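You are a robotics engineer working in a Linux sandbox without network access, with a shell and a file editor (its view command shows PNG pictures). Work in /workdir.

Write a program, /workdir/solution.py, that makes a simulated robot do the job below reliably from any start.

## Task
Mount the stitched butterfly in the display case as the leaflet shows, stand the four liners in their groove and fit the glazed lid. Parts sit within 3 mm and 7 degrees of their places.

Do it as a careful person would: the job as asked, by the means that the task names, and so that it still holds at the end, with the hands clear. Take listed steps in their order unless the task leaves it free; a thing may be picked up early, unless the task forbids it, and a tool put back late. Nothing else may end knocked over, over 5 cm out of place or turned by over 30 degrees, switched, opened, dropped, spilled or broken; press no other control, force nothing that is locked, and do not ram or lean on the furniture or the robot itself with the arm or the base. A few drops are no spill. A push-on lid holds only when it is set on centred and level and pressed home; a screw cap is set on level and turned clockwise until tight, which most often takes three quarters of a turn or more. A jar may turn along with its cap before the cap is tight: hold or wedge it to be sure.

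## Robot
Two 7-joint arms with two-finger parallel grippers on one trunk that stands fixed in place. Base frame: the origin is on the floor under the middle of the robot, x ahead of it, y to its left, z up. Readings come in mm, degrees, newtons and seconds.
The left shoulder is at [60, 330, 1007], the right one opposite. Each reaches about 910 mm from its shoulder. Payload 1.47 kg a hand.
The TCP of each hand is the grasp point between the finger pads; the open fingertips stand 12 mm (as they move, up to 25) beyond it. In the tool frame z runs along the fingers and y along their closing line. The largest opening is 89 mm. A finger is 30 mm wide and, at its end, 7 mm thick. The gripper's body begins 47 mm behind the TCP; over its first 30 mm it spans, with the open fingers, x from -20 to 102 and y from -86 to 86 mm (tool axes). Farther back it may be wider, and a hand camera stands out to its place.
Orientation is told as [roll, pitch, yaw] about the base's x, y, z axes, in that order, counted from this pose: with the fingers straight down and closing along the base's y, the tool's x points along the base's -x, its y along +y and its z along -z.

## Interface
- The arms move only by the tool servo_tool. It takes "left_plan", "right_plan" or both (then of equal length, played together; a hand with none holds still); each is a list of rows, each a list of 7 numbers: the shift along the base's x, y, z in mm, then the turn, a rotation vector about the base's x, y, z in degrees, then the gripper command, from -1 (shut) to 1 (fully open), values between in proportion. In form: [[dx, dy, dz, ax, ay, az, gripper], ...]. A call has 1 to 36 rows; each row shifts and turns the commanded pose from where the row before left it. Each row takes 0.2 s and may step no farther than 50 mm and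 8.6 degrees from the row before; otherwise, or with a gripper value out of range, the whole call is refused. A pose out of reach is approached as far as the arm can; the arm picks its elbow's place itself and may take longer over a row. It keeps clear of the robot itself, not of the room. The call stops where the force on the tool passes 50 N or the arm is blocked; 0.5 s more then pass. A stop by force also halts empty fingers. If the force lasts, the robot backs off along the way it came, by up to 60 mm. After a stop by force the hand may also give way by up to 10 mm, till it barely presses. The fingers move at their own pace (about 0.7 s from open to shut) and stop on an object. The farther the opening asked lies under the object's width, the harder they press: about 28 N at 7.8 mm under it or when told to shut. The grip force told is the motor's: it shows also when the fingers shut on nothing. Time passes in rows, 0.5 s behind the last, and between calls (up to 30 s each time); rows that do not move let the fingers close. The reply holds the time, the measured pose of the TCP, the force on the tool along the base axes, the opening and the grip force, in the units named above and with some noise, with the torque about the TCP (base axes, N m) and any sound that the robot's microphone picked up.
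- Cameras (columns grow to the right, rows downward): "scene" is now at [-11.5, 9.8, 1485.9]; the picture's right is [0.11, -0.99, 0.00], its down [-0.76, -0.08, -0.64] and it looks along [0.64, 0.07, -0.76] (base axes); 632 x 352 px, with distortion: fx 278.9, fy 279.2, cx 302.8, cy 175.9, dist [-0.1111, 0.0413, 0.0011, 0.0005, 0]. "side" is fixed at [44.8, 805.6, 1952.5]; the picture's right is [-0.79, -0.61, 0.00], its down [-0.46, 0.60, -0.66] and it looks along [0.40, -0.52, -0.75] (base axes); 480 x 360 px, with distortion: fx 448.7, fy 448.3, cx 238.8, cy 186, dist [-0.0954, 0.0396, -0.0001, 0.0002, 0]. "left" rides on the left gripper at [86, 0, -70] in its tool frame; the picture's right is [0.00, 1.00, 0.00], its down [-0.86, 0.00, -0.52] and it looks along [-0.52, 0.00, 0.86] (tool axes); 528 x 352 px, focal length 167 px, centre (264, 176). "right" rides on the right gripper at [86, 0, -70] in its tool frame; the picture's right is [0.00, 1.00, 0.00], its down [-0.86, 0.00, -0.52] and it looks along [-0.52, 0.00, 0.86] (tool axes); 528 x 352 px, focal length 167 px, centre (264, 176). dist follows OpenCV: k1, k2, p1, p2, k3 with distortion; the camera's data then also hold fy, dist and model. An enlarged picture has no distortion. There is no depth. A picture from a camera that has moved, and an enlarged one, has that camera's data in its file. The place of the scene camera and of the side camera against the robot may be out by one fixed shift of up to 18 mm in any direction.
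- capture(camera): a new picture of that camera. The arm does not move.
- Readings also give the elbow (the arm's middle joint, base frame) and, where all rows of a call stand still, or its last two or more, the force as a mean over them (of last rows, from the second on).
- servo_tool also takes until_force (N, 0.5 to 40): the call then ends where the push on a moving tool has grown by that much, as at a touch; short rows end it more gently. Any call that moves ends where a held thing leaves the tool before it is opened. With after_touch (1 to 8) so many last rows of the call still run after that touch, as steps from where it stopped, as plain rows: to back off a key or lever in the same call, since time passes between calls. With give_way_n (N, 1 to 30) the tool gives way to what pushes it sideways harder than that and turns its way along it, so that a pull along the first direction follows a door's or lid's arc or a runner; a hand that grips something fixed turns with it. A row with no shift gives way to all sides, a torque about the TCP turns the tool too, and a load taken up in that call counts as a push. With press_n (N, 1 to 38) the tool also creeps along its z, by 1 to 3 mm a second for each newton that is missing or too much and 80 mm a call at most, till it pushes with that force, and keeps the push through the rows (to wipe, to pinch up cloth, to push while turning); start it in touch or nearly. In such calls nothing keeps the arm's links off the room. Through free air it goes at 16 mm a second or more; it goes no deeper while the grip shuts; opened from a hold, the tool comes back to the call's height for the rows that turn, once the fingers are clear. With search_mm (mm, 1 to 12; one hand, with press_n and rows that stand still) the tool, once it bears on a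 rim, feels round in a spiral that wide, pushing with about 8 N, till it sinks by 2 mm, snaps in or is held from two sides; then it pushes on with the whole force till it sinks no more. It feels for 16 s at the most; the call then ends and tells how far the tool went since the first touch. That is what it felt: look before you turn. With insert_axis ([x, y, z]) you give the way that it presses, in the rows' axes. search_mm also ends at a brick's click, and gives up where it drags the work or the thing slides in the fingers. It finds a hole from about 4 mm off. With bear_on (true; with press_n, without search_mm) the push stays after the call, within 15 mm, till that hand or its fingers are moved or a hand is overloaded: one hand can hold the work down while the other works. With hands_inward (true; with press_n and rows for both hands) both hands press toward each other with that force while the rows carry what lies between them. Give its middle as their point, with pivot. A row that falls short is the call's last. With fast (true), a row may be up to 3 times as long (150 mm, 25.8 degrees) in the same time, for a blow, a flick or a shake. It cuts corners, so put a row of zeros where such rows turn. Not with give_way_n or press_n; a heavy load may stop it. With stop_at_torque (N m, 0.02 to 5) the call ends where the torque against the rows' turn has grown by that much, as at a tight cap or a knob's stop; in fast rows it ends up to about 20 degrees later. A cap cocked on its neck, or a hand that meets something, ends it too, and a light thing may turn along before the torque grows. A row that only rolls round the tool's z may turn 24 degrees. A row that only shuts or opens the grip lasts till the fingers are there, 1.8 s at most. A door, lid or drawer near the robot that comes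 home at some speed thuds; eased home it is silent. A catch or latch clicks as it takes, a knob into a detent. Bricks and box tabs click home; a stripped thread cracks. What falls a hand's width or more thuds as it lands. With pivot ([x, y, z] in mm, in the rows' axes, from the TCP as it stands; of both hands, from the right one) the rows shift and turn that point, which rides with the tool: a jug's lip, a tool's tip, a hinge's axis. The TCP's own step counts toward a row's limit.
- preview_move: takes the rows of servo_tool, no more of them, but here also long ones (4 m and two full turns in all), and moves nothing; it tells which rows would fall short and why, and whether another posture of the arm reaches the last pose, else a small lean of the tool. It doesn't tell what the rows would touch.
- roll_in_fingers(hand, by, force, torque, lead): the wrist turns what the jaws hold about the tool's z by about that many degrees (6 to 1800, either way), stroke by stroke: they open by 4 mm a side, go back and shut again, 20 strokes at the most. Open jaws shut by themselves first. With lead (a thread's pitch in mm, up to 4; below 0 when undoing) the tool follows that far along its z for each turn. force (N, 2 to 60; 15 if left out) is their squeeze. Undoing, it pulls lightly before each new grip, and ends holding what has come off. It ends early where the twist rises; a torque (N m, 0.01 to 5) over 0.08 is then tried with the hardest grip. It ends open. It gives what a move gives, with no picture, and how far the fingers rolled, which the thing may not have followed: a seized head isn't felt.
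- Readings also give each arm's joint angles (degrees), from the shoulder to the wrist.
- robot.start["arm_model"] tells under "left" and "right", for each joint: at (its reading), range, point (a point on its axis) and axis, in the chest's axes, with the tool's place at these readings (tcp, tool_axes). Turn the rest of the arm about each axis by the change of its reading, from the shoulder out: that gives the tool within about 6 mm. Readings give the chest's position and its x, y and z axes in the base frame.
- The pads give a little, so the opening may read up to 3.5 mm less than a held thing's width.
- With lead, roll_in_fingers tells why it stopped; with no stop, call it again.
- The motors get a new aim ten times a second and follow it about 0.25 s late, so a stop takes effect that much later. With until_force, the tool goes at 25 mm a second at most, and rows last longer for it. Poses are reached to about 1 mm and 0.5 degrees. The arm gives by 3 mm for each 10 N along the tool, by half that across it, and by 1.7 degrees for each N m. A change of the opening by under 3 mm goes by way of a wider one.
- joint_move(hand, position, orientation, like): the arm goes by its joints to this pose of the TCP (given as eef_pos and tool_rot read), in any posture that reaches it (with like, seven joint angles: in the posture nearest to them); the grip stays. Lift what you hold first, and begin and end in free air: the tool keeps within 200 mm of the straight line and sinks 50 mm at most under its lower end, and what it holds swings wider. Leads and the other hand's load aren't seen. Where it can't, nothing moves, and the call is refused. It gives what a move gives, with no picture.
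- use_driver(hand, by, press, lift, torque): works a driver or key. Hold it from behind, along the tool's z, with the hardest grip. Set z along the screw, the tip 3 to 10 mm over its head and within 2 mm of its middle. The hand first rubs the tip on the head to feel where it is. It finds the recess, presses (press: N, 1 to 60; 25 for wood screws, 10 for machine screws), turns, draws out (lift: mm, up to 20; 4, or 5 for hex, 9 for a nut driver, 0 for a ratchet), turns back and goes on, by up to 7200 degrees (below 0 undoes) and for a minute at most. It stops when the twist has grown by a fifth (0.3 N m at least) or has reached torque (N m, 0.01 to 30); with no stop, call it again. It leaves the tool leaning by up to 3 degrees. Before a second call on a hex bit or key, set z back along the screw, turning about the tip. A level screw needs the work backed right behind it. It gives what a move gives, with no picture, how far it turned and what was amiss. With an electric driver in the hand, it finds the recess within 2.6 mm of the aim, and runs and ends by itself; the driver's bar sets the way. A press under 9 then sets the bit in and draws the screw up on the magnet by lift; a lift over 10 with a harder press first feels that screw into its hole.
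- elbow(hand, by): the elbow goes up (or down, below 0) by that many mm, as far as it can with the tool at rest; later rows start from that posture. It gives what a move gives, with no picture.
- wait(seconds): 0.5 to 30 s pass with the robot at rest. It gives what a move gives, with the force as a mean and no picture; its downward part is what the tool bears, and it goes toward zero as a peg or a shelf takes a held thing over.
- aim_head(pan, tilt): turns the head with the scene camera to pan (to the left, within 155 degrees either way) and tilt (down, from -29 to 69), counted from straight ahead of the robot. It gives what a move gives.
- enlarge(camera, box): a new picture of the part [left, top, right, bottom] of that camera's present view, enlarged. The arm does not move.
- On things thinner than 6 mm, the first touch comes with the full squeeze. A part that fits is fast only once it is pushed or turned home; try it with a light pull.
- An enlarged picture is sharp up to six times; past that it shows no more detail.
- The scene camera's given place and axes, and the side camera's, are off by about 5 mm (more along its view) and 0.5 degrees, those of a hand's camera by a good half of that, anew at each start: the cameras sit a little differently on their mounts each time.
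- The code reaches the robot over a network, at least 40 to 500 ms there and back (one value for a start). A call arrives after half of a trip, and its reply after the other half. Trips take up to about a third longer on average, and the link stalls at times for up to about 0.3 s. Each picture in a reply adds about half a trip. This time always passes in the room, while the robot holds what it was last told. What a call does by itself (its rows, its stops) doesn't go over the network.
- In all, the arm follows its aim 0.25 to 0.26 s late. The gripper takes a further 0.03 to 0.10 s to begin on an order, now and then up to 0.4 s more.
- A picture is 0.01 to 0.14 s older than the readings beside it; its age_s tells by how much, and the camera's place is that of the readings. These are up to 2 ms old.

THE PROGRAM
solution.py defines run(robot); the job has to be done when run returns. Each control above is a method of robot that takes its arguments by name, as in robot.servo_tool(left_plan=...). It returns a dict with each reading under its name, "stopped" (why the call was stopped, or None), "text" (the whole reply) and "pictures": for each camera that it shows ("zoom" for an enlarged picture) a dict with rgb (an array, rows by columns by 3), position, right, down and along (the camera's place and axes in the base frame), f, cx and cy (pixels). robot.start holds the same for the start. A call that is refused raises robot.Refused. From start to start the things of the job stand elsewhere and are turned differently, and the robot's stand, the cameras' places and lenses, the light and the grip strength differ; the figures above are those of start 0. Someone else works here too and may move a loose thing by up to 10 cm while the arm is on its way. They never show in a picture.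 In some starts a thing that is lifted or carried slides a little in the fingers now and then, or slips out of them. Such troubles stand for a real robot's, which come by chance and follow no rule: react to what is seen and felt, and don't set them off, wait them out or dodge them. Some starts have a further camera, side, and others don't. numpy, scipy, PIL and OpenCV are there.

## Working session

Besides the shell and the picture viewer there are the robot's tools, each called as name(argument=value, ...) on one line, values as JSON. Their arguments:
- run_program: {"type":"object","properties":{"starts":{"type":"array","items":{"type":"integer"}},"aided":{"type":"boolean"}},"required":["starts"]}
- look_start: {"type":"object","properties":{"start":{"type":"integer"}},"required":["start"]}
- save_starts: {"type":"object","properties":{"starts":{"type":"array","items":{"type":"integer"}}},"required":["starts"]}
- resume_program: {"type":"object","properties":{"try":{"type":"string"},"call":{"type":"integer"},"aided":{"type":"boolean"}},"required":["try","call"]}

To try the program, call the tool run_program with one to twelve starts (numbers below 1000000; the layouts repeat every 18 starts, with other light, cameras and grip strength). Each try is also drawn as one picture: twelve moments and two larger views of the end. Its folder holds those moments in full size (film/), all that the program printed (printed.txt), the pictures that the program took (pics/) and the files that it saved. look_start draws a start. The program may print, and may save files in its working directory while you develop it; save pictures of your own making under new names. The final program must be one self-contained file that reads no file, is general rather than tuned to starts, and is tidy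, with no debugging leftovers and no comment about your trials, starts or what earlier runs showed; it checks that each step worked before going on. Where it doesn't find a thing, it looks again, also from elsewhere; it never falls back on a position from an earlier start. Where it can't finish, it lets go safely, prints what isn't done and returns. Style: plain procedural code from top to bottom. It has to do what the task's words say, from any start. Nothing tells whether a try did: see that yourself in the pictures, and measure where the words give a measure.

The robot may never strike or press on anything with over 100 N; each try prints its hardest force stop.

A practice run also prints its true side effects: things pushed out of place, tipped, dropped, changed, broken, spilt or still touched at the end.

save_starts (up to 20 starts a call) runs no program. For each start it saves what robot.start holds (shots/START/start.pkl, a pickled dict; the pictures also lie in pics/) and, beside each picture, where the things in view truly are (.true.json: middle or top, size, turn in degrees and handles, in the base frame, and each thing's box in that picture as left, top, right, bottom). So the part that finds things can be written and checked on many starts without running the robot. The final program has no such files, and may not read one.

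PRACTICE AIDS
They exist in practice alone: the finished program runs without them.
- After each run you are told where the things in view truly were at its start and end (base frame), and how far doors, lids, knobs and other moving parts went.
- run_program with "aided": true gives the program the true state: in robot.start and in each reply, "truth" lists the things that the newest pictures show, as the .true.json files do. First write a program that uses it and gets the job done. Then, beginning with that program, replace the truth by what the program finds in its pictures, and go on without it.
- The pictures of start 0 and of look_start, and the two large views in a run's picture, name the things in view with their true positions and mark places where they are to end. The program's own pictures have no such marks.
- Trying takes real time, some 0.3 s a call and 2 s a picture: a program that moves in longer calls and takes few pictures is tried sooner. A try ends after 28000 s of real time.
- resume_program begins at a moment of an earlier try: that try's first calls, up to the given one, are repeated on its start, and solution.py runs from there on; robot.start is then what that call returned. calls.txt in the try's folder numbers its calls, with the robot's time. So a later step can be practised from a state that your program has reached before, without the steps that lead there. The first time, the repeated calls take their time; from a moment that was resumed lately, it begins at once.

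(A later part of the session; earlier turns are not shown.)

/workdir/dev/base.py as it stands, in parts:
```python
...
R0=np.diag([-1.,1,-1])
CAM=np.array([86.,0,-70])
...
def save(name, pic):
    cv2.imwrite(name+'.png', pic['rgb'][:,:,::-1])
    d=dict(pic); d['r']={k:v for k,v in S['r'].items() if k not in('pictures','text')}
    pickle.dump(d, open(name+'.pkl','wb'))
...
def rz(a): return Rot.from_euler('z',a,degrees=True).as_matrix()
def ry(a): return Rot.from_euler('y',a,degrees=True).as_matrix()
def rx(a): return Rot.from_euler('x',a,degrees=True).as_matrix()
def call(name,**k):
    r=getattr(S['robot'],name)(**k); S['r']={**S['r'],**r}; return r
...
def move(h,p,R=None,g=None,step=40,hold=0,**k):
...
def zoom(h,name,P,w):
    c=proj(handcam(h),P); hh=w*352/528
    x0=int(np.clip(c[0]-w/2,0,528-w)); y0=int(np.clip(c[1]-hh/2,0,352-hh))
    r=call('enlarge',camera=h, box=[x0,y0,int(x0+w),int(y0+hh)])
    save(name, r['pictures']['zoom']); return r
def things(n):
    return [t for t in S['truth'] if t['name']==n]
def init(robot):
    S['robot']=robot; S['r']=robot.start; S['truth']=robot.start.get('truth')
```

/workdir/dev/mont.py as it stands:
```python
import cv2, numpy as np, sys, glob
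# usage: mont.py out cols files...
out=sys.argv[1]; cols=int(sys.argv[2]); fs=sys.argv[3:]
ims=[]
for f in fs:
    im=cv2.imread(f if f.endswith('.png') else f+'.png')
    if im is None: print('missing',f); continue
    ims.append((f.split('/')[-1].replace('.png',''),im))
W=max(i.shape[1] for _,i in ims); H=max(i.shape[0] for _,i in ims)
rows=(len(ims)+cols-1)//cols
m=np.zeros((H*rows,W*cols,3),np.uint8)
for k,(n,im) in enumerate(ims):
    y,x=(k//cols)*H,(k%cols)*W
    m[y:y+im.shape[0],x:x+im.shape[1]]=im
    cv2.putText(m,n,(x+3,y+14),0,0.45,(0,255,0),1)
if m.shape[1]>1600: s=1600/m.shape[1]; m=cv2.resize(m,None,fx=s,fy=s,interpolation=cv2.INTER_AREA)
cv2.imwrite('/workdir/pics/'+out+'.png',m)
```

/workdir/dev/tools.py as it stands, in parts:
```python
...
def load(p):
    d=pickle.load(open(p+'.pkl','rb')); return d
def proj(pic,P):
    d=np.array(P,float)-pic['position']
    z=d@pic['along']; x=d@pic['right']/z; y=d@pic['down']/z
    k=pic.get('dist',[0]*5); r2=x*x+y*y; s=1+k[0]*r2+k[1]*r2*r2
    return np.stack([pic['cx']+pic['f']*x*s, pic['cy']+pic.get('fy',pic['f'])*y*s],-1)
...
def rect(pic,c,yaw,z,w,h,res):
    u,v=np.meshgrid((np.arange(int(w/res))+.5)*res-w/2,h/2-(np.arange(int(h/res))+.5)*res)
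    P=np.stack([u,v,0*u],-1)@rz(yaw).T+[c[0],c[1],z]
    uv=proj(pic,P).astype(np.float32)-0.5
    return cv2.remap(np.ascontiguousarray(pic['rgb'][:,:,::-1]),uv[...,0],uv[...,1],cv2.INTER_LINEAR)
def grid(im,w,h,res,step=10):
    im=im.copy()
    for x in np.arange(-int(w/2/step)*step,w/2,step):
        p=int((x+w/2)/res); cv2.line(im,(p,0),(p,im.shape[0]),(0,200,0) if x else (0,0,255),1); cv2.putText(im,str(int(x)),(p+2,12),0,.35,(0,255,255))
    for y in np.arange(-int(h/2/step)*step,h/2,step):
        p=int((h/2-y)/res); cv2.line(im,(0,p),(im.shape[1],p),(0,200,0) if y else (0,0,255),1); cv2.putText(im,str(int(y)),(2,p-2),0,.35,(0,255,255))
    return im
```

View /workdir/pics/a.png

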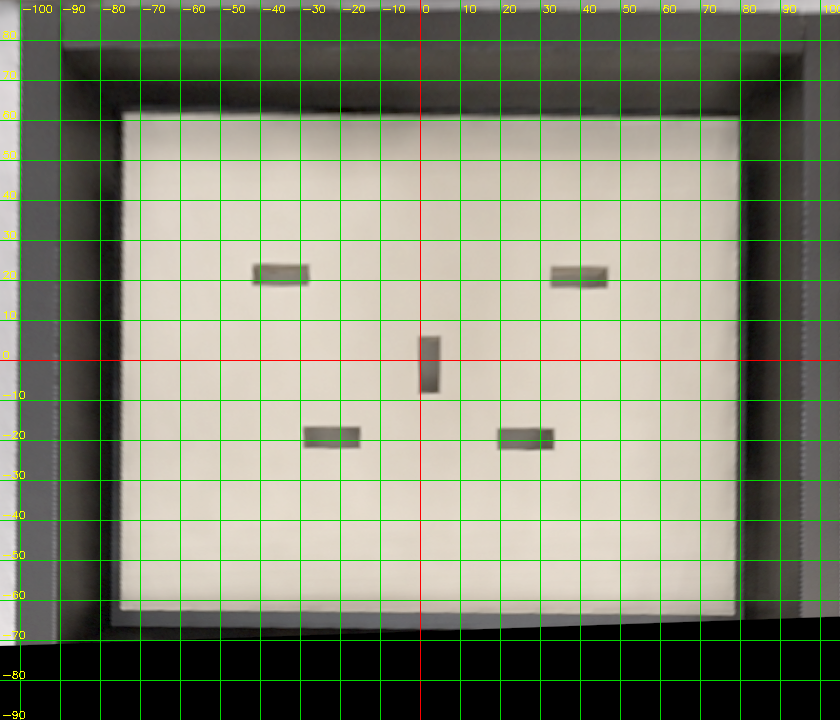

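```bash
cd /workdir/dev; cat > e2.py <<'E'
def run(robot):
    init(robot)
    D=rz(180)@R0
    r=call('joint_move',hand='right',position=[420,-380,980],orientation=[0,0,180],like=[0,-10,0,120,0,50,0])
    print(r['text'])
    r=call('joint_move',hand='left',position=[420,250,980],orientation=[0,0,180],like=[0,-10,0,120,0,50,0])
    print(r['text'])
    case=np.array(things('display case')[0]['centre'])
    def view(h,P,R,off):
        move(h,np.array(P)+off-R@CAM,R)
    for i,(yaw,tilt,off) in enumerate([(180,0,[50,0,180]),(180,-25,[0,0,180]),(120,0,[30,-50,180]),(90,0,[0,-60,170]),(240,0,[30,50,180]),(270,0,[0,70,170]),(180,-45,[-70,0,170])]):
        R=ry(tilt)@rz(yaw)@R0
        view('left',case,R,np.array(off)); zoom('left',f'cal{i}',case,290); zoom('left',f'calz{i}',case,130)
    R=ry(-30)@D
    for i,t in enumerate(things('hind wing')+things('fore wing')+things('butterfly body')):
        c=np.array(t['centre'])+[0,0,5]
        view('left',c,R,[0,0,170]); zoom('left',f'part{i}_top',c,110)
        view('left',c,D,[120,0,130]); zoom('left',f'part{i}_a',c,100)
    b=np.array(things('liner block')[0]['centre'])
    view('left',b,R,[0,0,220]);zoom('left','block',b,220)
    view('left',b,R,[0,90,220]);zoom('left','block1',b+[0,70,0],160)
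    view('left',b,D,[120,130,170]);zoom('left','block2',b+[0,70,0],160)
    move('left',[420,200,900],D)
    for g in [1,.5,0,-.4,-.7,-1]:
        move('left',[420,200,900],D,g=g,hold=3)
        save(f'own{g}',call('capture',camera='left')['pictures']['left'])
        zoom('left',f'ownz{g}',[420,200,885],200)
    # right camera looks at left fingers
    move('left',[480,-20,950],D,g=-.4)
    Rr=rx(55)@rz(270)@R0
    def look(h,P,R,Dd):
        al=R@[-.5178,0,.8555]
        move(h,np.array(P)-al*Dd-R@CAM,R)
    move('right',[480,-300,950],rz(90)@R0)
    Rr=rx(59)@rz(90)@R0
    look('right',[480,-20,945],Rr,230)
    zoom('right','fing_side',[480,-20,945],88)
    move('left',[480,-20,950],rz(270)@R0,g=-.4)
    zoom('right','fing_front',[480,-20,945],88)
    zoom('right','fing_front_w',[480,-20,1000],250)
    move('left',[480,-20,950],g=-1,hold=3)
    zoom('right','fing_front_c',[480,-20,945],88)
    zoom('right','fing_front_cw',[480,-20,1000],250)
    move('left',[480,-20,950],g=0.2,hold=3)
    zoom('right','fing_front_o',[480,-20,945],88)
    move('left',[480,-20,950],D,g=-1)
    zoom('right','fing_side_w',[480,-20,1000],250)
    move('right',[420,-380,980],D)
    # touch the table
    for g in [-1,-.5,0,.4]:
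        move('left',[400,450,790],D,g=g,hold=3)
        move('left',[400,450,772],D)
        r=move('left',[400,450,745],D,step=1,until_force=3)
        move('left',[400,450,790],D)
E
cat base.py e2.py > ../solution.py
```

```text
(no output)
```

run_program(starts=[17], aided=true)

```text
start 17: the program ran to its end; ended at 140 s after 99 calls; force stops 0; side effects: none; picture: runs/006_start17/film.png
truly, at the start (base frame, mm): display case middle [580.0, 3.0, 756.0], turned -92.0 degrees; hind wing middle [392.0, 189.0, 755.0], turned -86.0 degrees; fore wing middle [483.0, 210.0, 759.0], turned -86.0 degrees; hind wing middle [383.0, 321.0, 755.0], turned -86.0 degrees; fore wing middle [476.0, 312.0, 759.0], turned -86.0 degrees; butterfly body middle [567.0, 249.0, 757.0], turned -130.0 degrees; long liner middle [466.0, 19.0, 763.0], turned -88.0 degrees; long liner middle [430.0, 18.0, 763.0], turned -88.0 degrees; short liner middle [394.0, 17.0, 763.0], turned -88.0 degrees; short liner middle [358.0, 16.0, 763.0], turned -88.0 degrees; glazed lid middle [440.0, -256.0, 754.0], turned 51.0 degrees; wing board middle [434.0, 258.0, 747.0], turned -86.0 degrees; liner block middle [412.0, 18.0, 747.0], turned -88.0 degrees; embroidery hoop middle [654.0, 288.0, 744.0], turned -20.0 degrees; lint roller middle [610.0, 510.0, 766.0], turned -85.0 degrees; butterfly leaflet middle [780.0, 15.0, 873.0], turned -90.0 degrees
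truly, at the end (base frame, mm): display case middle [580.0, 3.0, 756.0], turned -92.0 degrees; hind wing middle [392.0, 189.0, 755.0], turned -86.0 degrees; fore wing middle [483.0, 210.0, 759.0], turned -86.0 degrees; hind wing middle [383.0, 321.0, 755.0], turned -86.0 degrees; fore wing middle [476.0, 312.0, 759.0], turned -86.0 degrees; butterfly body middle [567.0, 249.0, 757.0], turned -130.0 degrees; long liner middle [466.0, 19.0, 763.0], turned -88.0 degrees; long liner middle [430.0, 18.0, 763.0], turned -88.0 degrees; short liner middle [394.0, 17.0, 763.0], turned -88.0 degrees; short liner middle [358.0, 16.0, 763.0], turned -88.0 degrees; glazed lid middle [440.0, -256.0, 754.0], turned 51.0 degrees; wing board middle [434.0, 258.0, 747.0], turned -86.0 degrees; lint roller middle [610.0, 510.0, 766.0], turned -85.0 degrees; sponge middle [700.0, 460.0, 756.0]; embroidery hoop middle [654.0, 288.0, 744.0], turned -20.0 degrees; linen square middle [743.0, -423.0, 753.0]
lies on the row's line, as far along as the tool got
left to [400 450 745] err [ 0.2  0.7 19.4] [ 0.1  0.2 -0.1] F [-0.5, 0.5, -0.3] w 0.3 22.1 J [72.1, -55.3, -96.2, 145.0, -72.9, 59.1, 30.2]
left to [400 450 790] err [-0.2 -0.7  0.2] [ 0.2 -0.4 -0.1] F [0.5, -0.1, 1.1] w 0.3 22.5 J [68.5, -54.5, -90.4, 145.7, -68.8, 60.8, 28.5]
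left to [400 450 790] err [ 1.2  0.4 -0.4] [-0.2  0.1  0.3] F [-0.1, 0.9, -0.2] w 22.0 0.1 J [69.1, -54.5, -90.8, 145.0, -68.1, 61.2, 28.4]
left to [400 450 772] err [-1.3  0.3  0.8] [-0.2  0.2 -0.2] F [0.3, -0.9, 0.9] w 22.0 0.1 J [70.7, -54.6, -94.4, 145.3, -70.8, 59.2, 29.0]
STOP stopped in row 8 (left hand): the force on the tool changed by as much as was asked; the commanded pose now lies on the row's line, as far along as the tool got
left to [400 450 745] err [-1.6 -0.1 20.2] [-0.2  0.1 -0.2] F [1.3, 0.5, 0.1] w 22.0 0.1 J [71.6, -54.6, -96.1, 145.4, -72.1, 58.3, 29.6]
left to [400 450 790] err [-0.5  1.2 -1.2] [ 0.4 -0.4  0.3] F [0.0, 0.6, -0.3] w 22.0 0.1 J [68.5, -53.5, -90.8, 145.8, -68.5, 60.0, 28.6]
left to [400 450 790] err [ 0.6 -0.5  0.3] [-0.2  0.1 -0.2] F [-0.3, -0.6, 0.5] w 43.9 0.0 J [69.0, -53.8, -90.8, 145.2, -67.5, 60.6, 27.7]
left to [400 450 772] err [-0.2 -0.1  0.3] [-0.2  0.2 -0.2] F [-0.6, 0.0, 0.1] w 43.9 0.0 J [71.1, -53.7, -94.8, 145.2, -70.3, 58.4, 28.8]
STOP stopped in row 12 (left hand): the force on the tool changed by as much as was asked; the commanded pose now lies on the row's line, as far along as the tool got
left to [400 450 745] err [ 0.7 -0.5 18.9] [-0.2  0.1  0.3] F [0.2, -0.1, 0.3] w 43.9 0.0 J [72.4, -53.7, -96.8, 145.1, -71.7, 57.3, 30.1]
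left to [400 450 790] err [-1.5  1.   0.9] [ 0.3  0.1 -0.2] F [0.4, 0.5, 0.8] w 43.9 0.1 J [68.4, -52.5, -90.4, 145.7, -67.2, 59.9, 27.5]
left to [400 450 790] err [0.5 0.2 0.2] [ 0.  -0.2  0.1] F [-0.9, 0.1, 0.0] w 61.9 0.0 J [68.8, -52.6, -90.8, 145.5, -67.3, 59.4, 27.9]
left to [400 450 772] err [-0.2 -0.8 -0.4] [ 0.  -0.1  0.2] F [-0.5, -0.4, 0.1] w 61.9 0.1 J [71.1, -52.5, -95.1, 145.6, -70.2, 57.1, 29.3]
STOP stopped in row 12 (left hand): the force on the tool changed by as much as was asked; the commanded pose now lies on the row's line, as far along as the tool got
left to [400 450 745] err [ 0.5 -1.4 15.8] [ 0.  -0.2  0.1] F [-0.3, -0.3, -0.2] w 61.9 0.0 J [72.9, -52.7, -97.7, 145.3, -72.1, 55.8, 30.3]
left to [400 450 790] err [ 1.1  0.2 -0.8] [ 0.   0.2 -0.4] F [0.0, 0.2, -0.2] w 61.9 0.2 J [69.4, -51.7, -91.3, 145.2, -66.5, 59.0, 27.0]
```

```bash
cd /workdir/runs/006_start17; grep -E "^(left|right) to|STOP|joint angles" printed.txt | sed 's/ F .* w / w /' | cut -c1-170 | head -42; python3 ../../dev/mont.py a 3 fing_side fing_front fing_front_c fing_front_o fing_front_w fing_front_cw fing_side_w own-0.4 ownz-0.4; python3 ../../dev/mont.py b 3 cal0 cal1 cal3 cal6 part0_top part2_top block block1 block2
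```

```text
left_joint angles: [38.8, -18.3, -15.3, 124.1, -5.0, 73.6, -154.4]
right_joint angles: [-4.5, -21.2, -3.2, 135.9, -1.1, 65.1, -6.9]
left_joint angles: [6.8, -20.2, 5.0, 135.0, 2.1, 64.9, 10.8]
right_joint angles: [-4.4, -21.2, -3.2, 135.8, -1.2, 65.1, -7.0]
left to [544.   3. 866.] err [-0.2  0.5  2.9] [ 0.2  0.2 -0. ] w 88.9 0.1 J [21.2, 28.3, 15.3, 96.3, -8.7, 56.9, 39.5]
left to [531.6   3.  836.2] err [-1.1 -1.  -3.7] [ 0.1 -0.1 -0.4] w 88.9 0.0 J [35.3, 20.7, 1.5, 120.1, -40.3, 23.7, 71.3]
left to [567.   27.5 866. ] err [2.2 1.5 0.9] [0.1 0.2 0.2] w 88.9 0.1 J [9.8, 31.5, 25.4, 94.0, -15.3, 58.2, -19.6]
left to [580.  29. 856.] err [-0.1 -1.2  0.2] [-0.1  0.  -0.1] w 88.9 0.0 J [4.9, 35.6, 31.8, 91.8, -21.0, 58.6, -47.2]
left to [567.  -21.5 866. ] err [-0.6  0.5 -0.3] [-0.   0.1  0.3] w 88.9 0.1 J [31.4, 33.9, 4.2, 86.9, -2.5, 59.4, 96.5]
left to [580. -13. 856.] err [-0.1 -0.4  0.1] [-0.1  0.2 -0.1] w 88.9 0.1 J [34.6, 35.9, -1.6, 85.2, 1.4, 59.0, 122.5]
left to [498.7   3.  815.7] err [0.3 1.3 0.2] [-0.1 -0.  -0. ] w 88.9 0.1 J [60.0, 20.3, -19.6, 127.1, -93.2, 22.5, 129.9]
left to [352.5 189.  826.4] err [ 2.  -1.1  0.6] [-0.1 -0.2 -0.2] w 88.9 0.1 J [47.8, -22.0, -27.4, 168.6, -85.8, 19.5, 99.8]
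left to [426. 189. 820.] err [-2.3  1.  -0.8] [-0.   0.1  0.2] w 88.9 0.1 J [75.8, -0.1, -54.7, 144.6, 0.0, 35.6, 21.2]
left to [343.5 321.  826.4] err [-0.7 -1.8  0.8] [ 0.1  0.2 -0.1] w 88.9 0.0 J [17.7, -35.8, -44.1, 179.3, -91.7, 11.3, 62.4]
left to [417. 321. 820.] err [1.1 0.2 0. ] [-0.1 -0.2 -0. ] w 88.9 0.1 J [65.5, -13.4, -66.2, 150.4, -20.7, 36.7, 16.7]
left to [443.5 210.  830.4] err [-0.3  0.   0.1] [ 0.1 -0.2  0.3] w 88.9 0.1 J [40.7, -5.6, -30.8, 154.4, -87.3, 7.6, 94.7]
left to [517. 210. 824.] err [1.9 1.  0. ] [-0.4  0.3  0. ] w 88.9 0.0 J [48.2, 15.8, -34.5, 126.1, 14.0, 41.8, 4.2]
left to [436.5 312.  830.4] err [ 1.9 -0.8 -1.5] [ 0.2 -0.1  0.1] w 88.9 0.1 J [23.4, -5.8, -35.0, 154.3, -108.8, -2.8, 97.2]
left to [510. 312. 824.] err [-2.8  0.6 -1.5] [ 0.   0.1 -0.2] w 88.9 0.1 J [109.5, -32.8, -104.7, 129.7, -43.0, 50.1, 32.8]
left to [527.5 249.  828.4] err [ 1.  -0.2  1.4] [ 0.1 -0.4  0.1] w 88.9 0.0 J [124.2, -14.5, -121.2, 140.8, -87.9, 11.9, 83.3]
left to [601. 249. 822.] err [-1.5 -0.4  0.6] [ 0.   0.4 -0.2] w 88.9 0.1 J [137.7, -42.9, -119.7, 106.3, -43.9, 58.4, 36.6]
left to [372.5  18.  863.4] err [0.8 0.2 1.1] [-0.2 -0.2  0.3] w 88.9 0.1 J [112.6, -7.1, -61.5, 144.4, -61.0, 33.6, 101.2]
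left to [372.5 108.  863.4] err [-0.6 -0.6  0.1] [-0.1  0.  -0.1] w 88.9 0.0 J [98.2, -29.0, -57.5, 156.2, -77.7, 43.5, 101.3]
left to [446. 148. 847.] err [ 0.4 -0.3 -1.6] [-0.1  0.5 -0.3] w 88.9 0.1 J [122.2, -35.5, -93.2, 132.4, -44.5, 55.2, 57.5]
left to [420 200 900] err [-1.5  1.1  0.1] [-0.1 -0.8  0.2] w 88.9 0.0 J [96.8, -40.7, -70.2, 138.9, -43.5, 64.3, 54.1]
left to [420 200 900] err [-0.1  0.  -0.4] [-0.   0.4  0.2] w 88.9 0.0 J [98.3, -40.3, -71.5, 137.7, -42.4, 65.0, 53.4]
left to [420 200 900] err [1.  0.1 0.4] [-0.  -0.2 -0.1] w 66.9 0.1 J [97.9, -40.2, -71.2, 137.9, -42.7, 64.7, 53.3]
left to [420 200 900] err [ 0.2  0.1 -0.6] [-0.  -0.1 -0.2] w 43.8 0.0 J [97.8, -40.3, -71.1, 138.1, -42.8, 64.6, 53.4]
left to [420 200 900] err [0.  0.  0.4] [ 0.   0.4 -0.2] w 26.7 0.0 J [98.1, -40.2, -71.4, 137.7, -42.2, 65.0, 53.0]
left to [420 200 900] err [-0.1  0.   0.4] [ 0.  -0.1  0.3] w 12.6 0.0 J [97.7, -40.1, -70.9, 138.1, -42.5, 64.6, 53.7]
left to [420 200 900] err [-0.3 -0.1 -0.5] [-0.  -0.1 -0.2] w 0.0 22.9 J [97.8, -40.1, -71.1, 138.1, -42.7, 64.5, 53.3]
left to [480 -20 950] err [ 0.2 -0.2 -1.1] [ 0.2  0.1 -0.1] w 26.8 0.0 J [162.9, -36.2, -107.3, 98.0, -36.1, 73.6, 63.5]
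right to [ 480 -300  950] err [0.5 0.6 0. ] [ 0.1  0.2 -0.2] w 88.7 0.1 J [-10.2, -8.1, 13.8, 128.4, 2.4, 59.6, 92.4]
right to [ 480.  -145.7  981.9] err [ 0.2 -0.3 -0.6] [ 0.2 -0.  -0.3] w 88.7 0.0 J [-6.3, -1.9, 5.4, 131.1, 65.0, 71.6, 54.8]
left to [480 -20 950] err [ 0.4 -0.1  1.5] [0.1 0.1 0.1] w 26.8 0.0 J [167.6, -29.0, -116.4, 98.6, -27.6, 70.0, 148.3]
left to [480 -20 950] err [ 0.6 -0.1 -0.6] [ 0.  -0.1 -0. ] w 0.3 22.9 J [167.7, -29.1, -116.4, 98.9, -27.7, 69.7, 148.5]
left to [480 -20 950] err [-1.   0.9  0.2] [-0.   0.1  0. ] w 53.4 0.1 J [167.2, -28.8, -116.1, 99.3, -27.5, 69.6, 148.4]
left to [480 -20 950] err [0.6 0.1 0.5] [-0.3 -0.1  0.2] w 0.3 21.6 J [160.0, -42.4, -100.5, 97.7, -42.8, 76.9, 67.7]
right to [ 420 -380  980] err [-2.4 -0.8  0.2] [ 0.  -0.2  0.3] w 88.7 0.1 J [-9.0, -21.7, 0.9, 136.3, 0.3, 65.2, -8.7]
left to [400 450 790] err [-0.7 -0.2  0.7] [ 0.1  0.2 -0.1] w 0.3 22.0 J [68.8, -55.3, -90.2, 145.3, -68.7, 62.2, 28.6]
left to [400 450 772] err [-0.2 -1.7  1.2] [ 0.2  0.2 -0.1] w 0.3 22.1 J [71.2, -55.2, -94.2, 145.3, -71.4, 60.1, 30.0]
STOP stopped in row 9 (left hand): the force on the tool changed by as much as was asked; the commanded pose now lies on the row's line, as far along as the tool got
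```

View /workdir/pics/a.png

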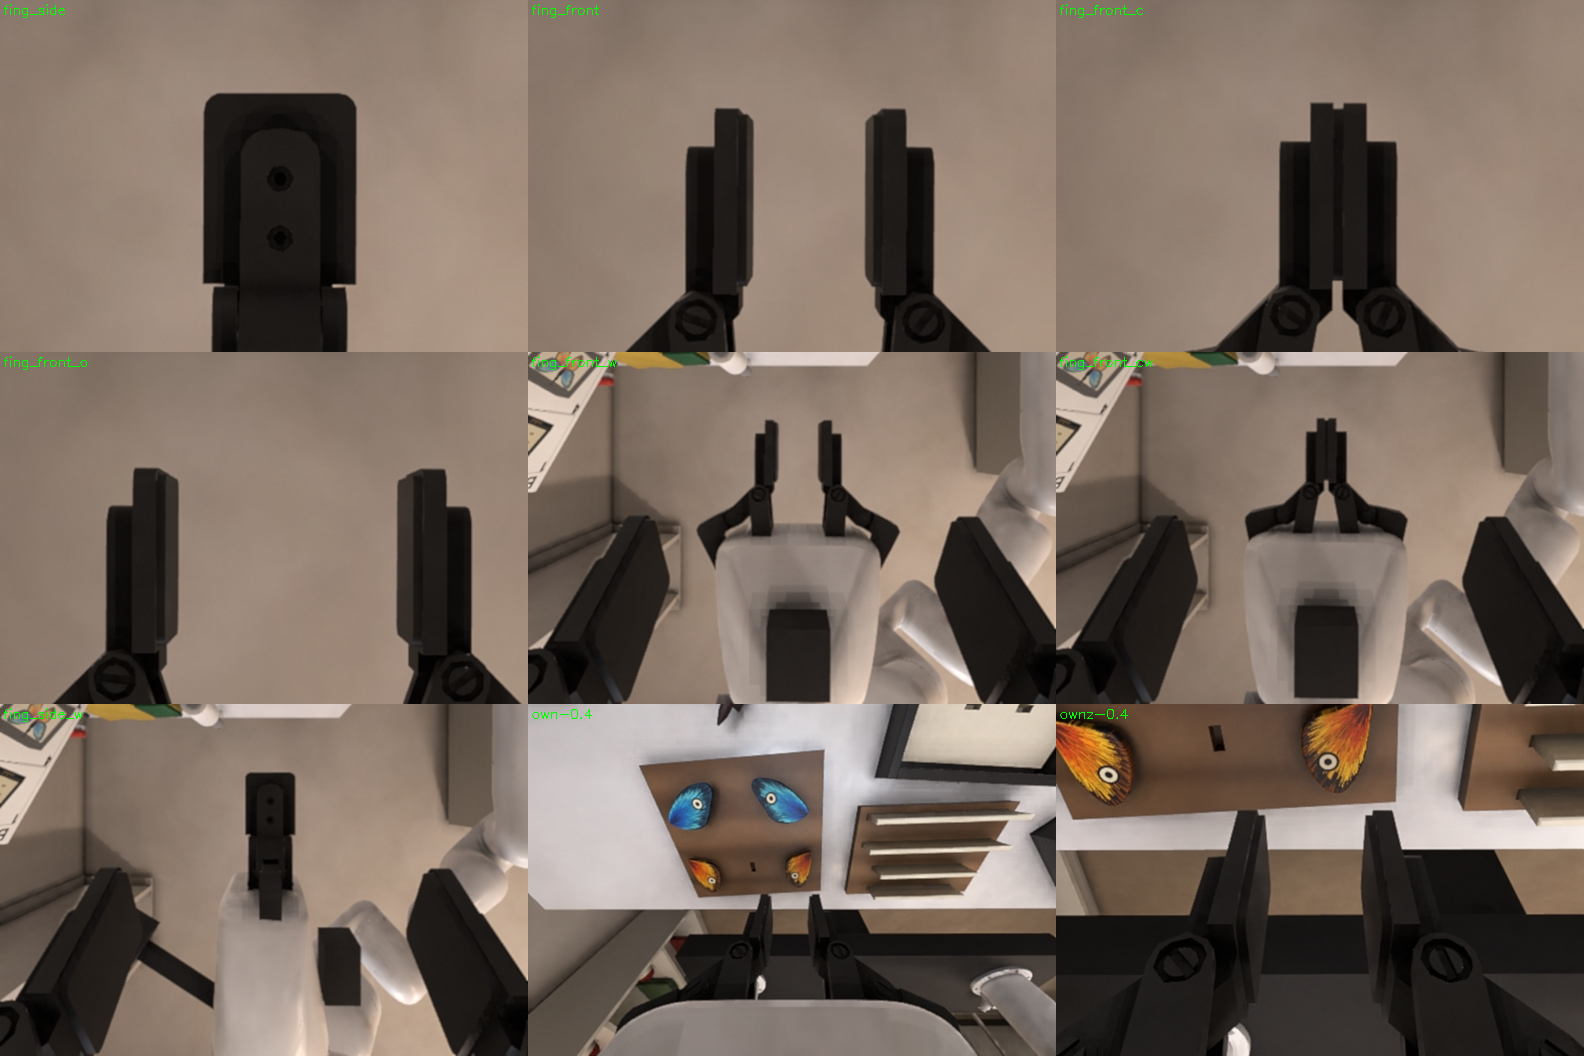

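View /workdir/pics/b.png

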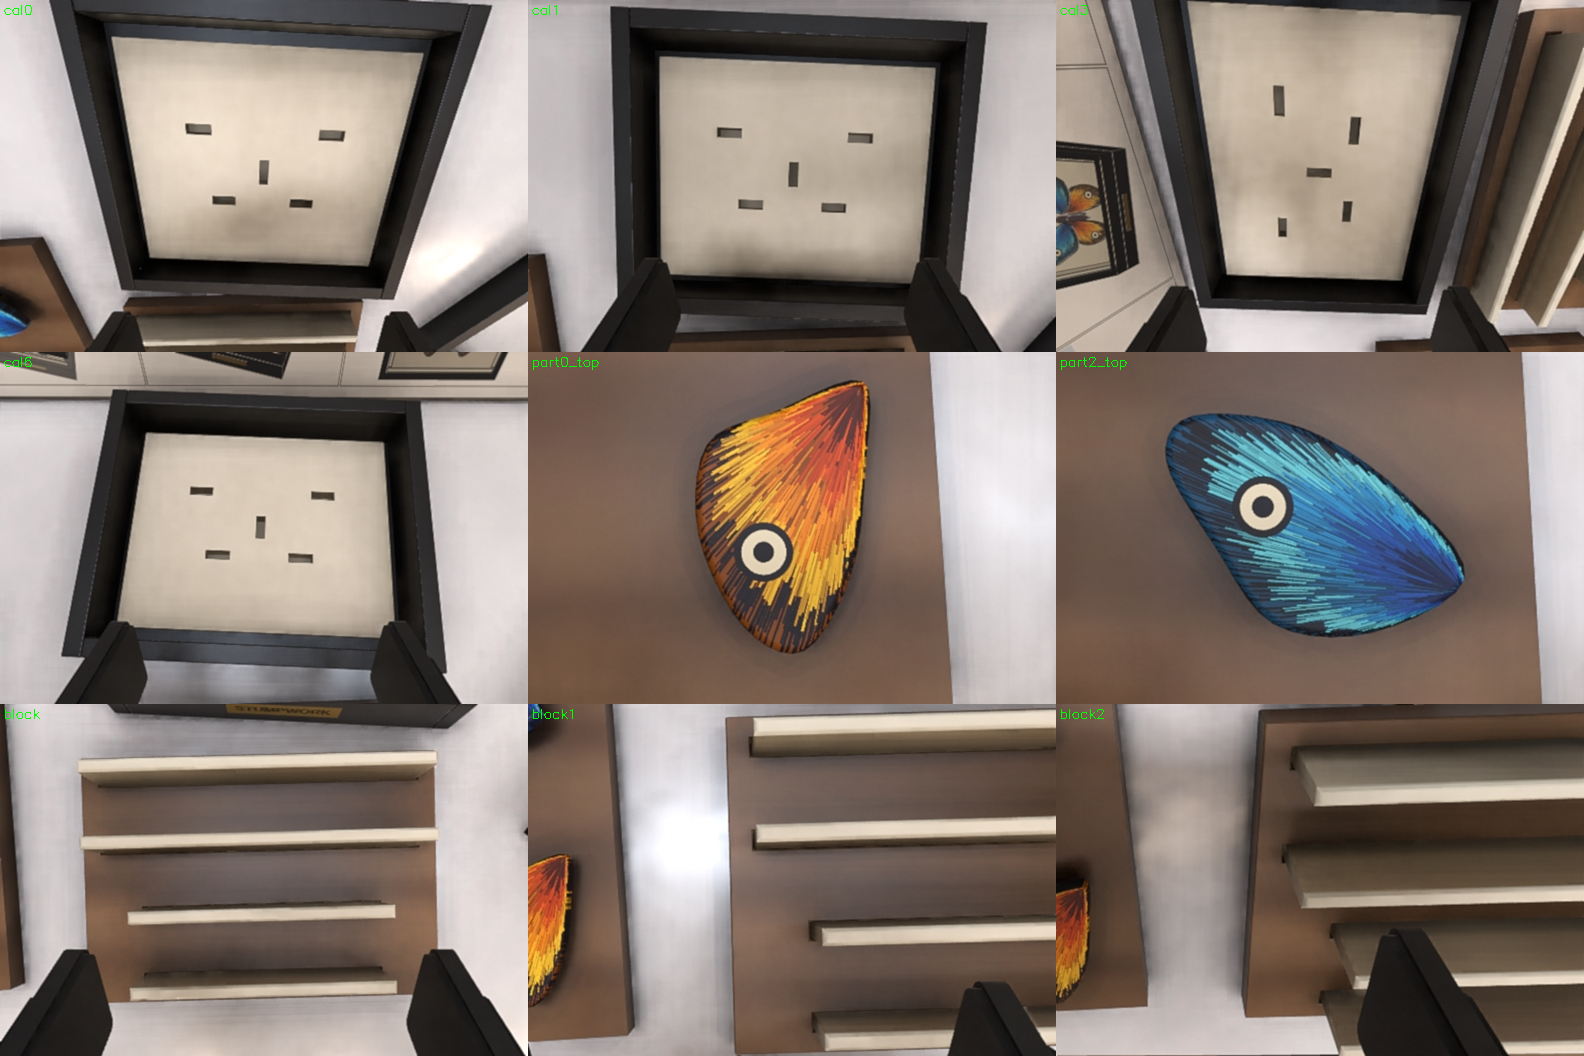

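```bash
cd /workdir/dev; cat >> tools.py <<'E'
from scipy.optimize import least_squares
from scipy.ndimage import map_coordinates, gaussian_filter
def fix(pic,c):
    A=np.stack([pic['right'],pic['down'],pic['along']],1)
    u,_,vt=np.linalg.svd(A); A=u@vt
    B=A@Rot.from_rotvec(c[3:6],degrees=True).as_matrix()
    return {**pic,'position':pic['position']+A@c[:3],'right':B[:,0],'down':B[:,1],'along':B[:,2]}
def gray(pic): return pic['rgb'].astype(np.float32).mean(2)
def find_edges(pic,img,P,N,reach,sign):
    a=proj(pic,P); T=np.cross(N,[0,0,1.]); t=proj(pic,P+T*.1)-a; t/=np.linalg.norm(t,axis=1)[:,None]
    n=np.stack([t[:,1],-t[:,0]],1); b=proj(pic,P+N*.1)-a; s=(b*n).sum(1); n*=np.sign(s)[:,None]; sc=np.abs(s)*10
    k=np.linspace(-1,1,41)
    uv=a[:,None]+n[:,None]*(k[None,:,None]*(reach*sc)[:,None,None])
    def samp(q): return map_coordinates(img,[q[...,1]-.5,q[...,0]-.5],order=1,mode='nearest')
    g=sign*(samp(uv+n[:,None]*.7)-samp(uv-n[:,None]*.7))
    i=np.clip(g.argmax(1),1,39); r=np.arange(len(P))
    w=np.maximum(g-g.max(1)[:,None]*.6,0)*(np.abs(k[None]-k[i][:,None])*(reach*sc)[:,None]<2.5)
    off=(w*k).sum(1)/(w.sum(1)+1e-9)*reach*sc
    ok=(a[:,0]>3)&(a[:,1]>3)&(a[:,0]<img.shape[1]-3)&(a[:,1]<img.shape[0]-3)&(g.max(1)>6)
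    return a+n*off[:,None],n,ok
def rectpts(cx,cy,w,h,nw,nh,m=.8):
    P=[];N=[]
    for s in(-1,1):
        for t in np.linspace(-m,m,nw): P.append([cx+t*w/2,cy+s*h/2,0]);N.append([0,s,0])
        for t in np.linspace(-m,m,nh): P.append([cx+s*w/2,cy+t*h/2,0]);N.append([s,0,0])
    return np.array(P,float),np.array(N,float)
E
cat > t2.py <<'E'
from tools import *
d='../runs/006_start17/'
pics=[load(d+f'cal{i}') for i in range(7)]+[load(d+f'calz{i}') for i in range(7)]
def model(g):
    fx,fy,hx,hy,by,sl,sw,pw,ph=g
    rs=[rectpts(s*fx,fy,sl,sw,7,3,.7) for s in(-1,1)]+[rectpts(s*hx,hy,sl,sw,7,3,.7) for s in(-1,1)]+[rectpts(0,by,sw,sl,3,7,.7)]
    p,n=rectpts(0,0,pw,ph,15,15); rs.append((p,-n))
    return np.vstack([r[0] for r in rs]),np.vstack([r[1] for r in rs])
x=np.array([0,0,0,0,0,0, 580,3,754,-92, 37,22,24,-19,-1,14,5.3,154,124],float)
imgs=[gaussian_filter(gray(p),.7) for p in pics]
def world(x):
    P,N=model(x[10:]); R=rz(x[9]); return P@R.T+x[6:9],N@R.T
for it,reach in enumerate([5,4,2.5,1.5,1,1]):
    P,N=world(x)
    obs=[find_edges(fix(p,x[:6]),im,P,N,reach,1) for p,im in zip(pics,imgs)]
    def res(x):
        P,N=world(x)
        return np.concatenate([(((proj(fix(p,x[:6]),P)-o)*n).sum(1)/p['f']*180)[ok] for p,(o,n,ok) in zip(pics,obs)])
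    if it<2:
        s=least_squares(lambda y:res(np.r_[y,x[10:]]),x[:10],loss='cauchy',f_scale=.5); x[:10]=s.x
    else:
        s=least_squares(res,x,loss='cauchy',f_scale=.15); x=s.x
    print(np.round(x,2),np.median(np.abs(s.fun)))
np.save('cal006.npy',x)
P,N=world(x)
for p,(o,n,ok) in zip(pics,obs):
    def r1(y):
        R=rz(x[9]+y[2]); Pm,_=model(x[10:]); return (((proj(fix(p,x[:6]),Pm@R.T+x[6:9]+[y[0],y[1],y[3]])-o)*n).sum(1)/p['f']*180)[ok]
    s=least_squares(r1,np.zeros(4),loss='cauchy',f_scale=.15); print(np.round(s.x,2),np.round(np.median(np.abs(s.fun)),3))
E
python3 t2.py
```

```text
[ 9.5000e-01  4.1300e+00  1.3600e+00  5.6000e-01  8.0000e-02  1.4000e-01
  5.8105e+02  2.3000e+00  7.5389e+02 -9.2570e+01  3.7000e+01  2.2000e+01
  2.4000e+01 -1.9000e+01 -1.0000e+00  1.4000e+01  5.3000e+00  1.5400e+02
  1.2400e+02] 0.20251368364547298
[ 1.0200e+00  4.1600e+00  1.4400e+00  5.7000e-01  5.0000e-02  1.7000e-01
  5.8106e+02  2.3000e+00  7.5388e+02 -9.2600e+01  3.7000e+01  2.2000e+01
  2.4000e+01 -1.9000e+01 -1.0000e+00  1.4000e+01  5.3000e+00  1.5400e+02
  1.2400e+02] 0.21050346338476786
[ 1.0400e+00  3.5700e+00 -2.0300e+00  2.3000e-01  6.0000e-02  1.4000e-01
  5.8080e+02  2.2900e+00  7.5329e+02 -9.2570e+01  3.8130e+01  2.2640e+01
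  2.4760e+01 -1.8810e+01 -3.0000e-02  1.4620e+01  5.6500e+00  1.5719e+02
  1.2694e+02] 0.07572883168567247
[ 1.0400e+00  3.5700e+00 -2.0400e+00  2.2000e-01  6.0000e-02  1.3000e-01
  5.8080e+02  2.3000e+00  7.5329e+02 -9.2560e+01  3.8130e+01  2.2640e+01
  2.4760e+01 -1.8810e+01 -3.0000e-02  1.4620e+01  5.6500e+00  1.5719e+02
  1.2694e+02] 0.07547500521415917
[ 1.0400e+00  3.5500e+00 -2.0400e+00  2.2000e-01  6.0000e-02  1.3000e-01
  5.8080e+02  2.3000e+00  7.5329e+02 -9.2560e+01  3.8130e+01  2.2640e+01
  2.4770e+01 -1.8810e+01 -3.0000e-02  1.4620e+01  5.6500e+00  1.5719e+02
  1.2694e+02] 0.07493955619213706
[ 1.0400e+00  3.5500e+00 -2.0500e+00  2.2000e-01  6.0000e-02  1.3000e-01
  5.8080e+02  2.3000e+00  7.5329e+02 -9.2560e+01  3.8130e+01  2.2640e+01
  2.4770e+01 -1.8810e+01 -3.0000e-02  1.4620e+01  5.6500e+00  1.5719e+02
  1.2694e+02] 0.07487580470168398
[ 0.    0.07 -0.02 -0.  ] 0.065
[ 0.08  0.15  0.02 -0.04] 0.056
[-0.08  0.08 -0.01  0.05] 0.051
[-0.01 -0.09  0.01  0.12] 0.06
[0.06 0.   0.   0.15] 0.065
[-0.02 -0.22 -0.01 -0.12] 0.078
[-0.   -0.15  0.01  0.08] 0.11
[ 0.03  0.11 -0.03  0.  ] 0.044
[-0.01  0.13  0.01 -0.09] 0.054
[-0.09  0.06 -0.04 -0.22] 0.039
[-0.01 -0.14 -0.   -0.16] 0.045
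[ 0.02  0.02  0.01 -0.07] 0.036
[-0.   -0.17 -0.01 -0.25] 0.038
[-0.19 -0.17  0.01  0.3 ] 0.035
```

```bash
cd /workdir/dev; cat > t3.py <<'E'
from tools import *
d='../runs/006_start17/'
c=np.load('cal006.npy')[:6]
T=[(392,189,765,-86),(383,321,765,-86),(483,210,772,-86),(476,312,772,-86),(567,249,769,-130)]
out=[]
for i,t in enumerate(T):
    p=fix(load(d+f'part{i}_top'),c); q=fix(load(d+f'part{i}_a'),c)
    if i in(0,2,4):
      out.append(np.vstack([grid(rect(k,t[:2],t[3],t[2],76,76,.15),76,76,.15) for k in(p,q)]))
    if i<4:
        # triangulate eye
        A=[];b=[]
        for k in (p,q):
            r=rect(k,t[:2],t[3],t[2],76,76,.1).astype(float)
            m=(r.min(2)>140).astype(np.uint8); n,l,st,ce=cv2.connectedComponentsWithStats(m)
            j=[j for j in range(1,n) if 2000<st[j,4]<6500 and abs(st[j,2]-st[j,3])<10]
            j=j[0]; e=np.array([(ce[j,0]+.5)*.1-38,38-(ce[j,1]+.5)*.1,0]); print(i,e,st[j,2:4]*.1)
            P=rz(t[3])@e+t[:3]; dd=P-k['position']; dd/=np.linalg.norm(dd)
            M=np.eye(3)-np.outer(dd,dd); A.append(M); b.append(M@P)
        print(np.linalg.solve(sum(A),sum(b)))
cv2.imwrite('../pics/a.png',np.hstack(out))
E
python3 t3.py
```

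```text
0 [-5.44617362 -5.98179136  0.        ] [9.3 9.4]
0 [-5.25467762 -6.35432364  0.        ] [9.1 8.9]
[385.66667589 193.89103734 765.38900795]
1 [ 5.47610266 -5.82391635  0.        ] [9.4 9.4]Traceback (most recent call last):
  File "/workdir/dev/t3.py", line 17, in <module>
    j=j[0]; e=np.array([(ce[j,0]+.5)*.1-38,38-(ce[j,1]+.5)*.1,0]); print(i,e,st[j,2:4]*.1)
      ~^^^
IndexError: list index out of range
```

View /workdir/pics/a.png

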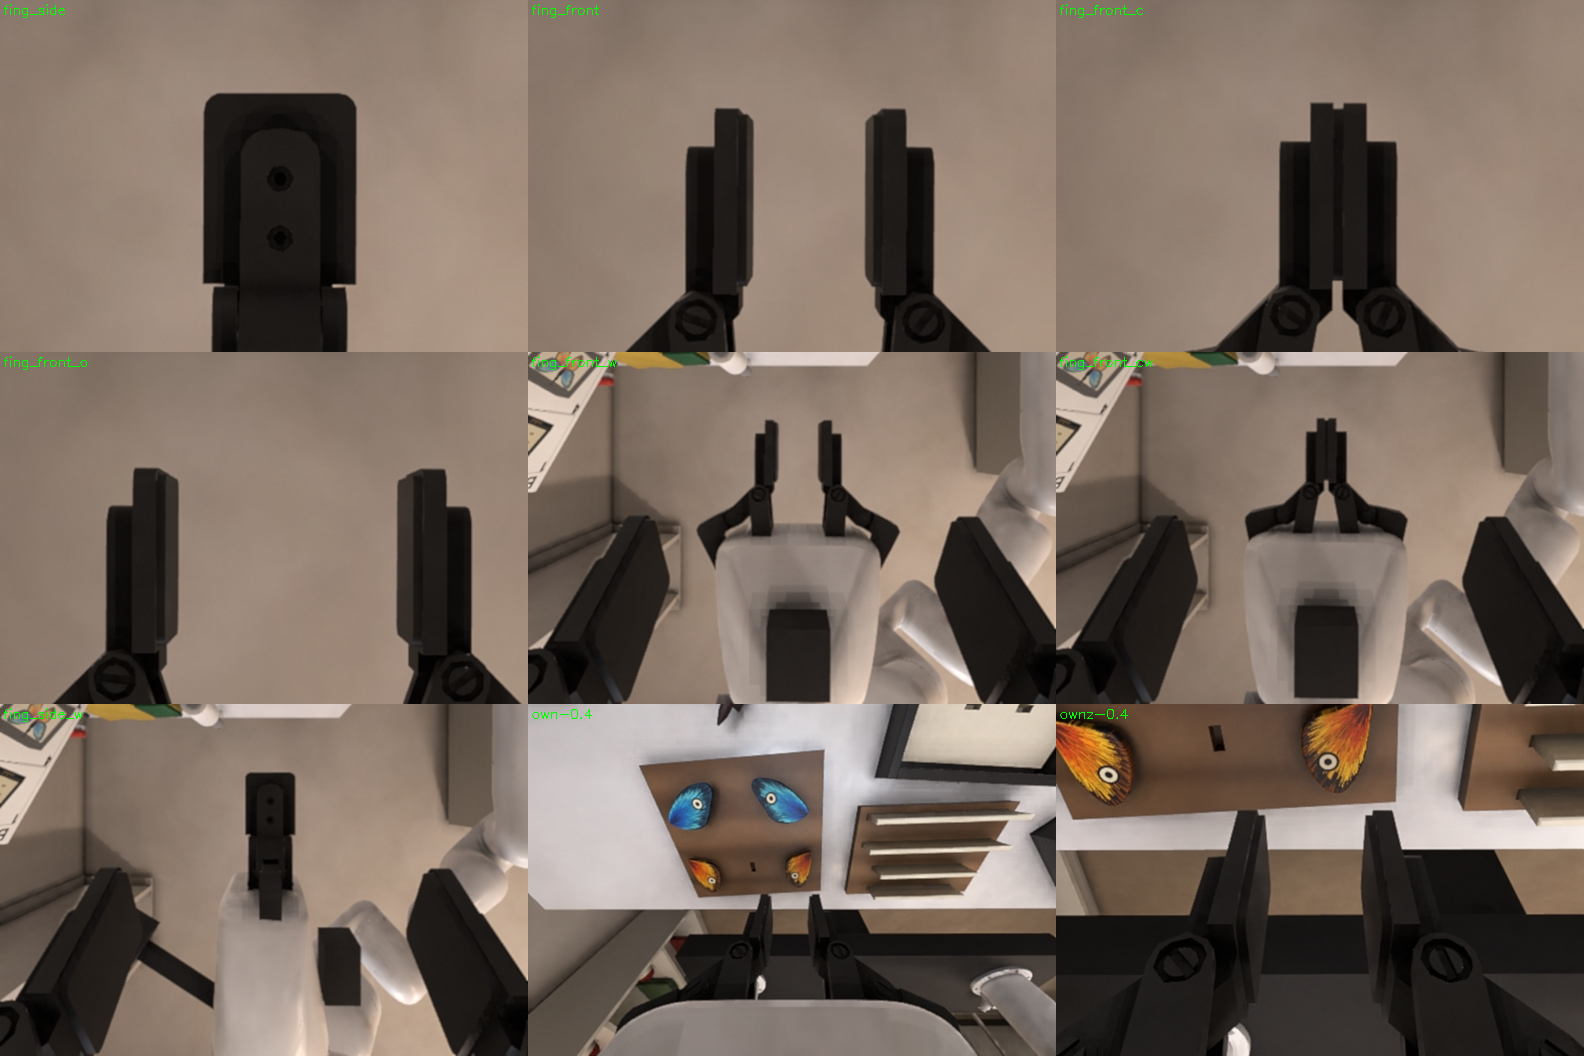

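```bash
cd /workdir/dev; sed -i 's/m=(r.min(2)>140)/m=(r.min(2)>120)/; s/if 2000<st\[j,4\]<6500 and abs(st\[j,2\]-st\[j,3\])<10\]/if 2000<st[j,4]<7500 and abs(st[j,2]-st[j,3])<15]\n            if not j: A.append(np.eye(3)*1e-6); b.append(np.zeros(3)); continue/' t3.py; python3 t3.py && echo ok
```

```text
0 [-5.44322651 -5.99226147  0.        ] [9.5 9.4]
0 [-5.32227583 -5.90239244  0.        ] [9.3 9.2]
[385.63954415 193.95902171 764.89806461]
1 [ 5.47897078 -5.82652932  0.        ] [9.4 9.5]
1 [ 5.4516444  -5.34272354  0.        ] [9.1 9.1]
[377.56403337 315.14525409 764.50015737]
2 [-10.11794521   4.33336073   0.        ] [9.5 9.5]
2 [-10.32667407   4.17595265   0.        ] [9.4 9.5]
[486.6118347  220.48067795 772.17141231]
3 [10.57405607  4.29242991  0.        ] [9.4 9.4]
3 [10.47111377  4.17559469  0.        ] [9.4 9.5]
[481.01298623 301.8066905  772.13022013]
ok
```

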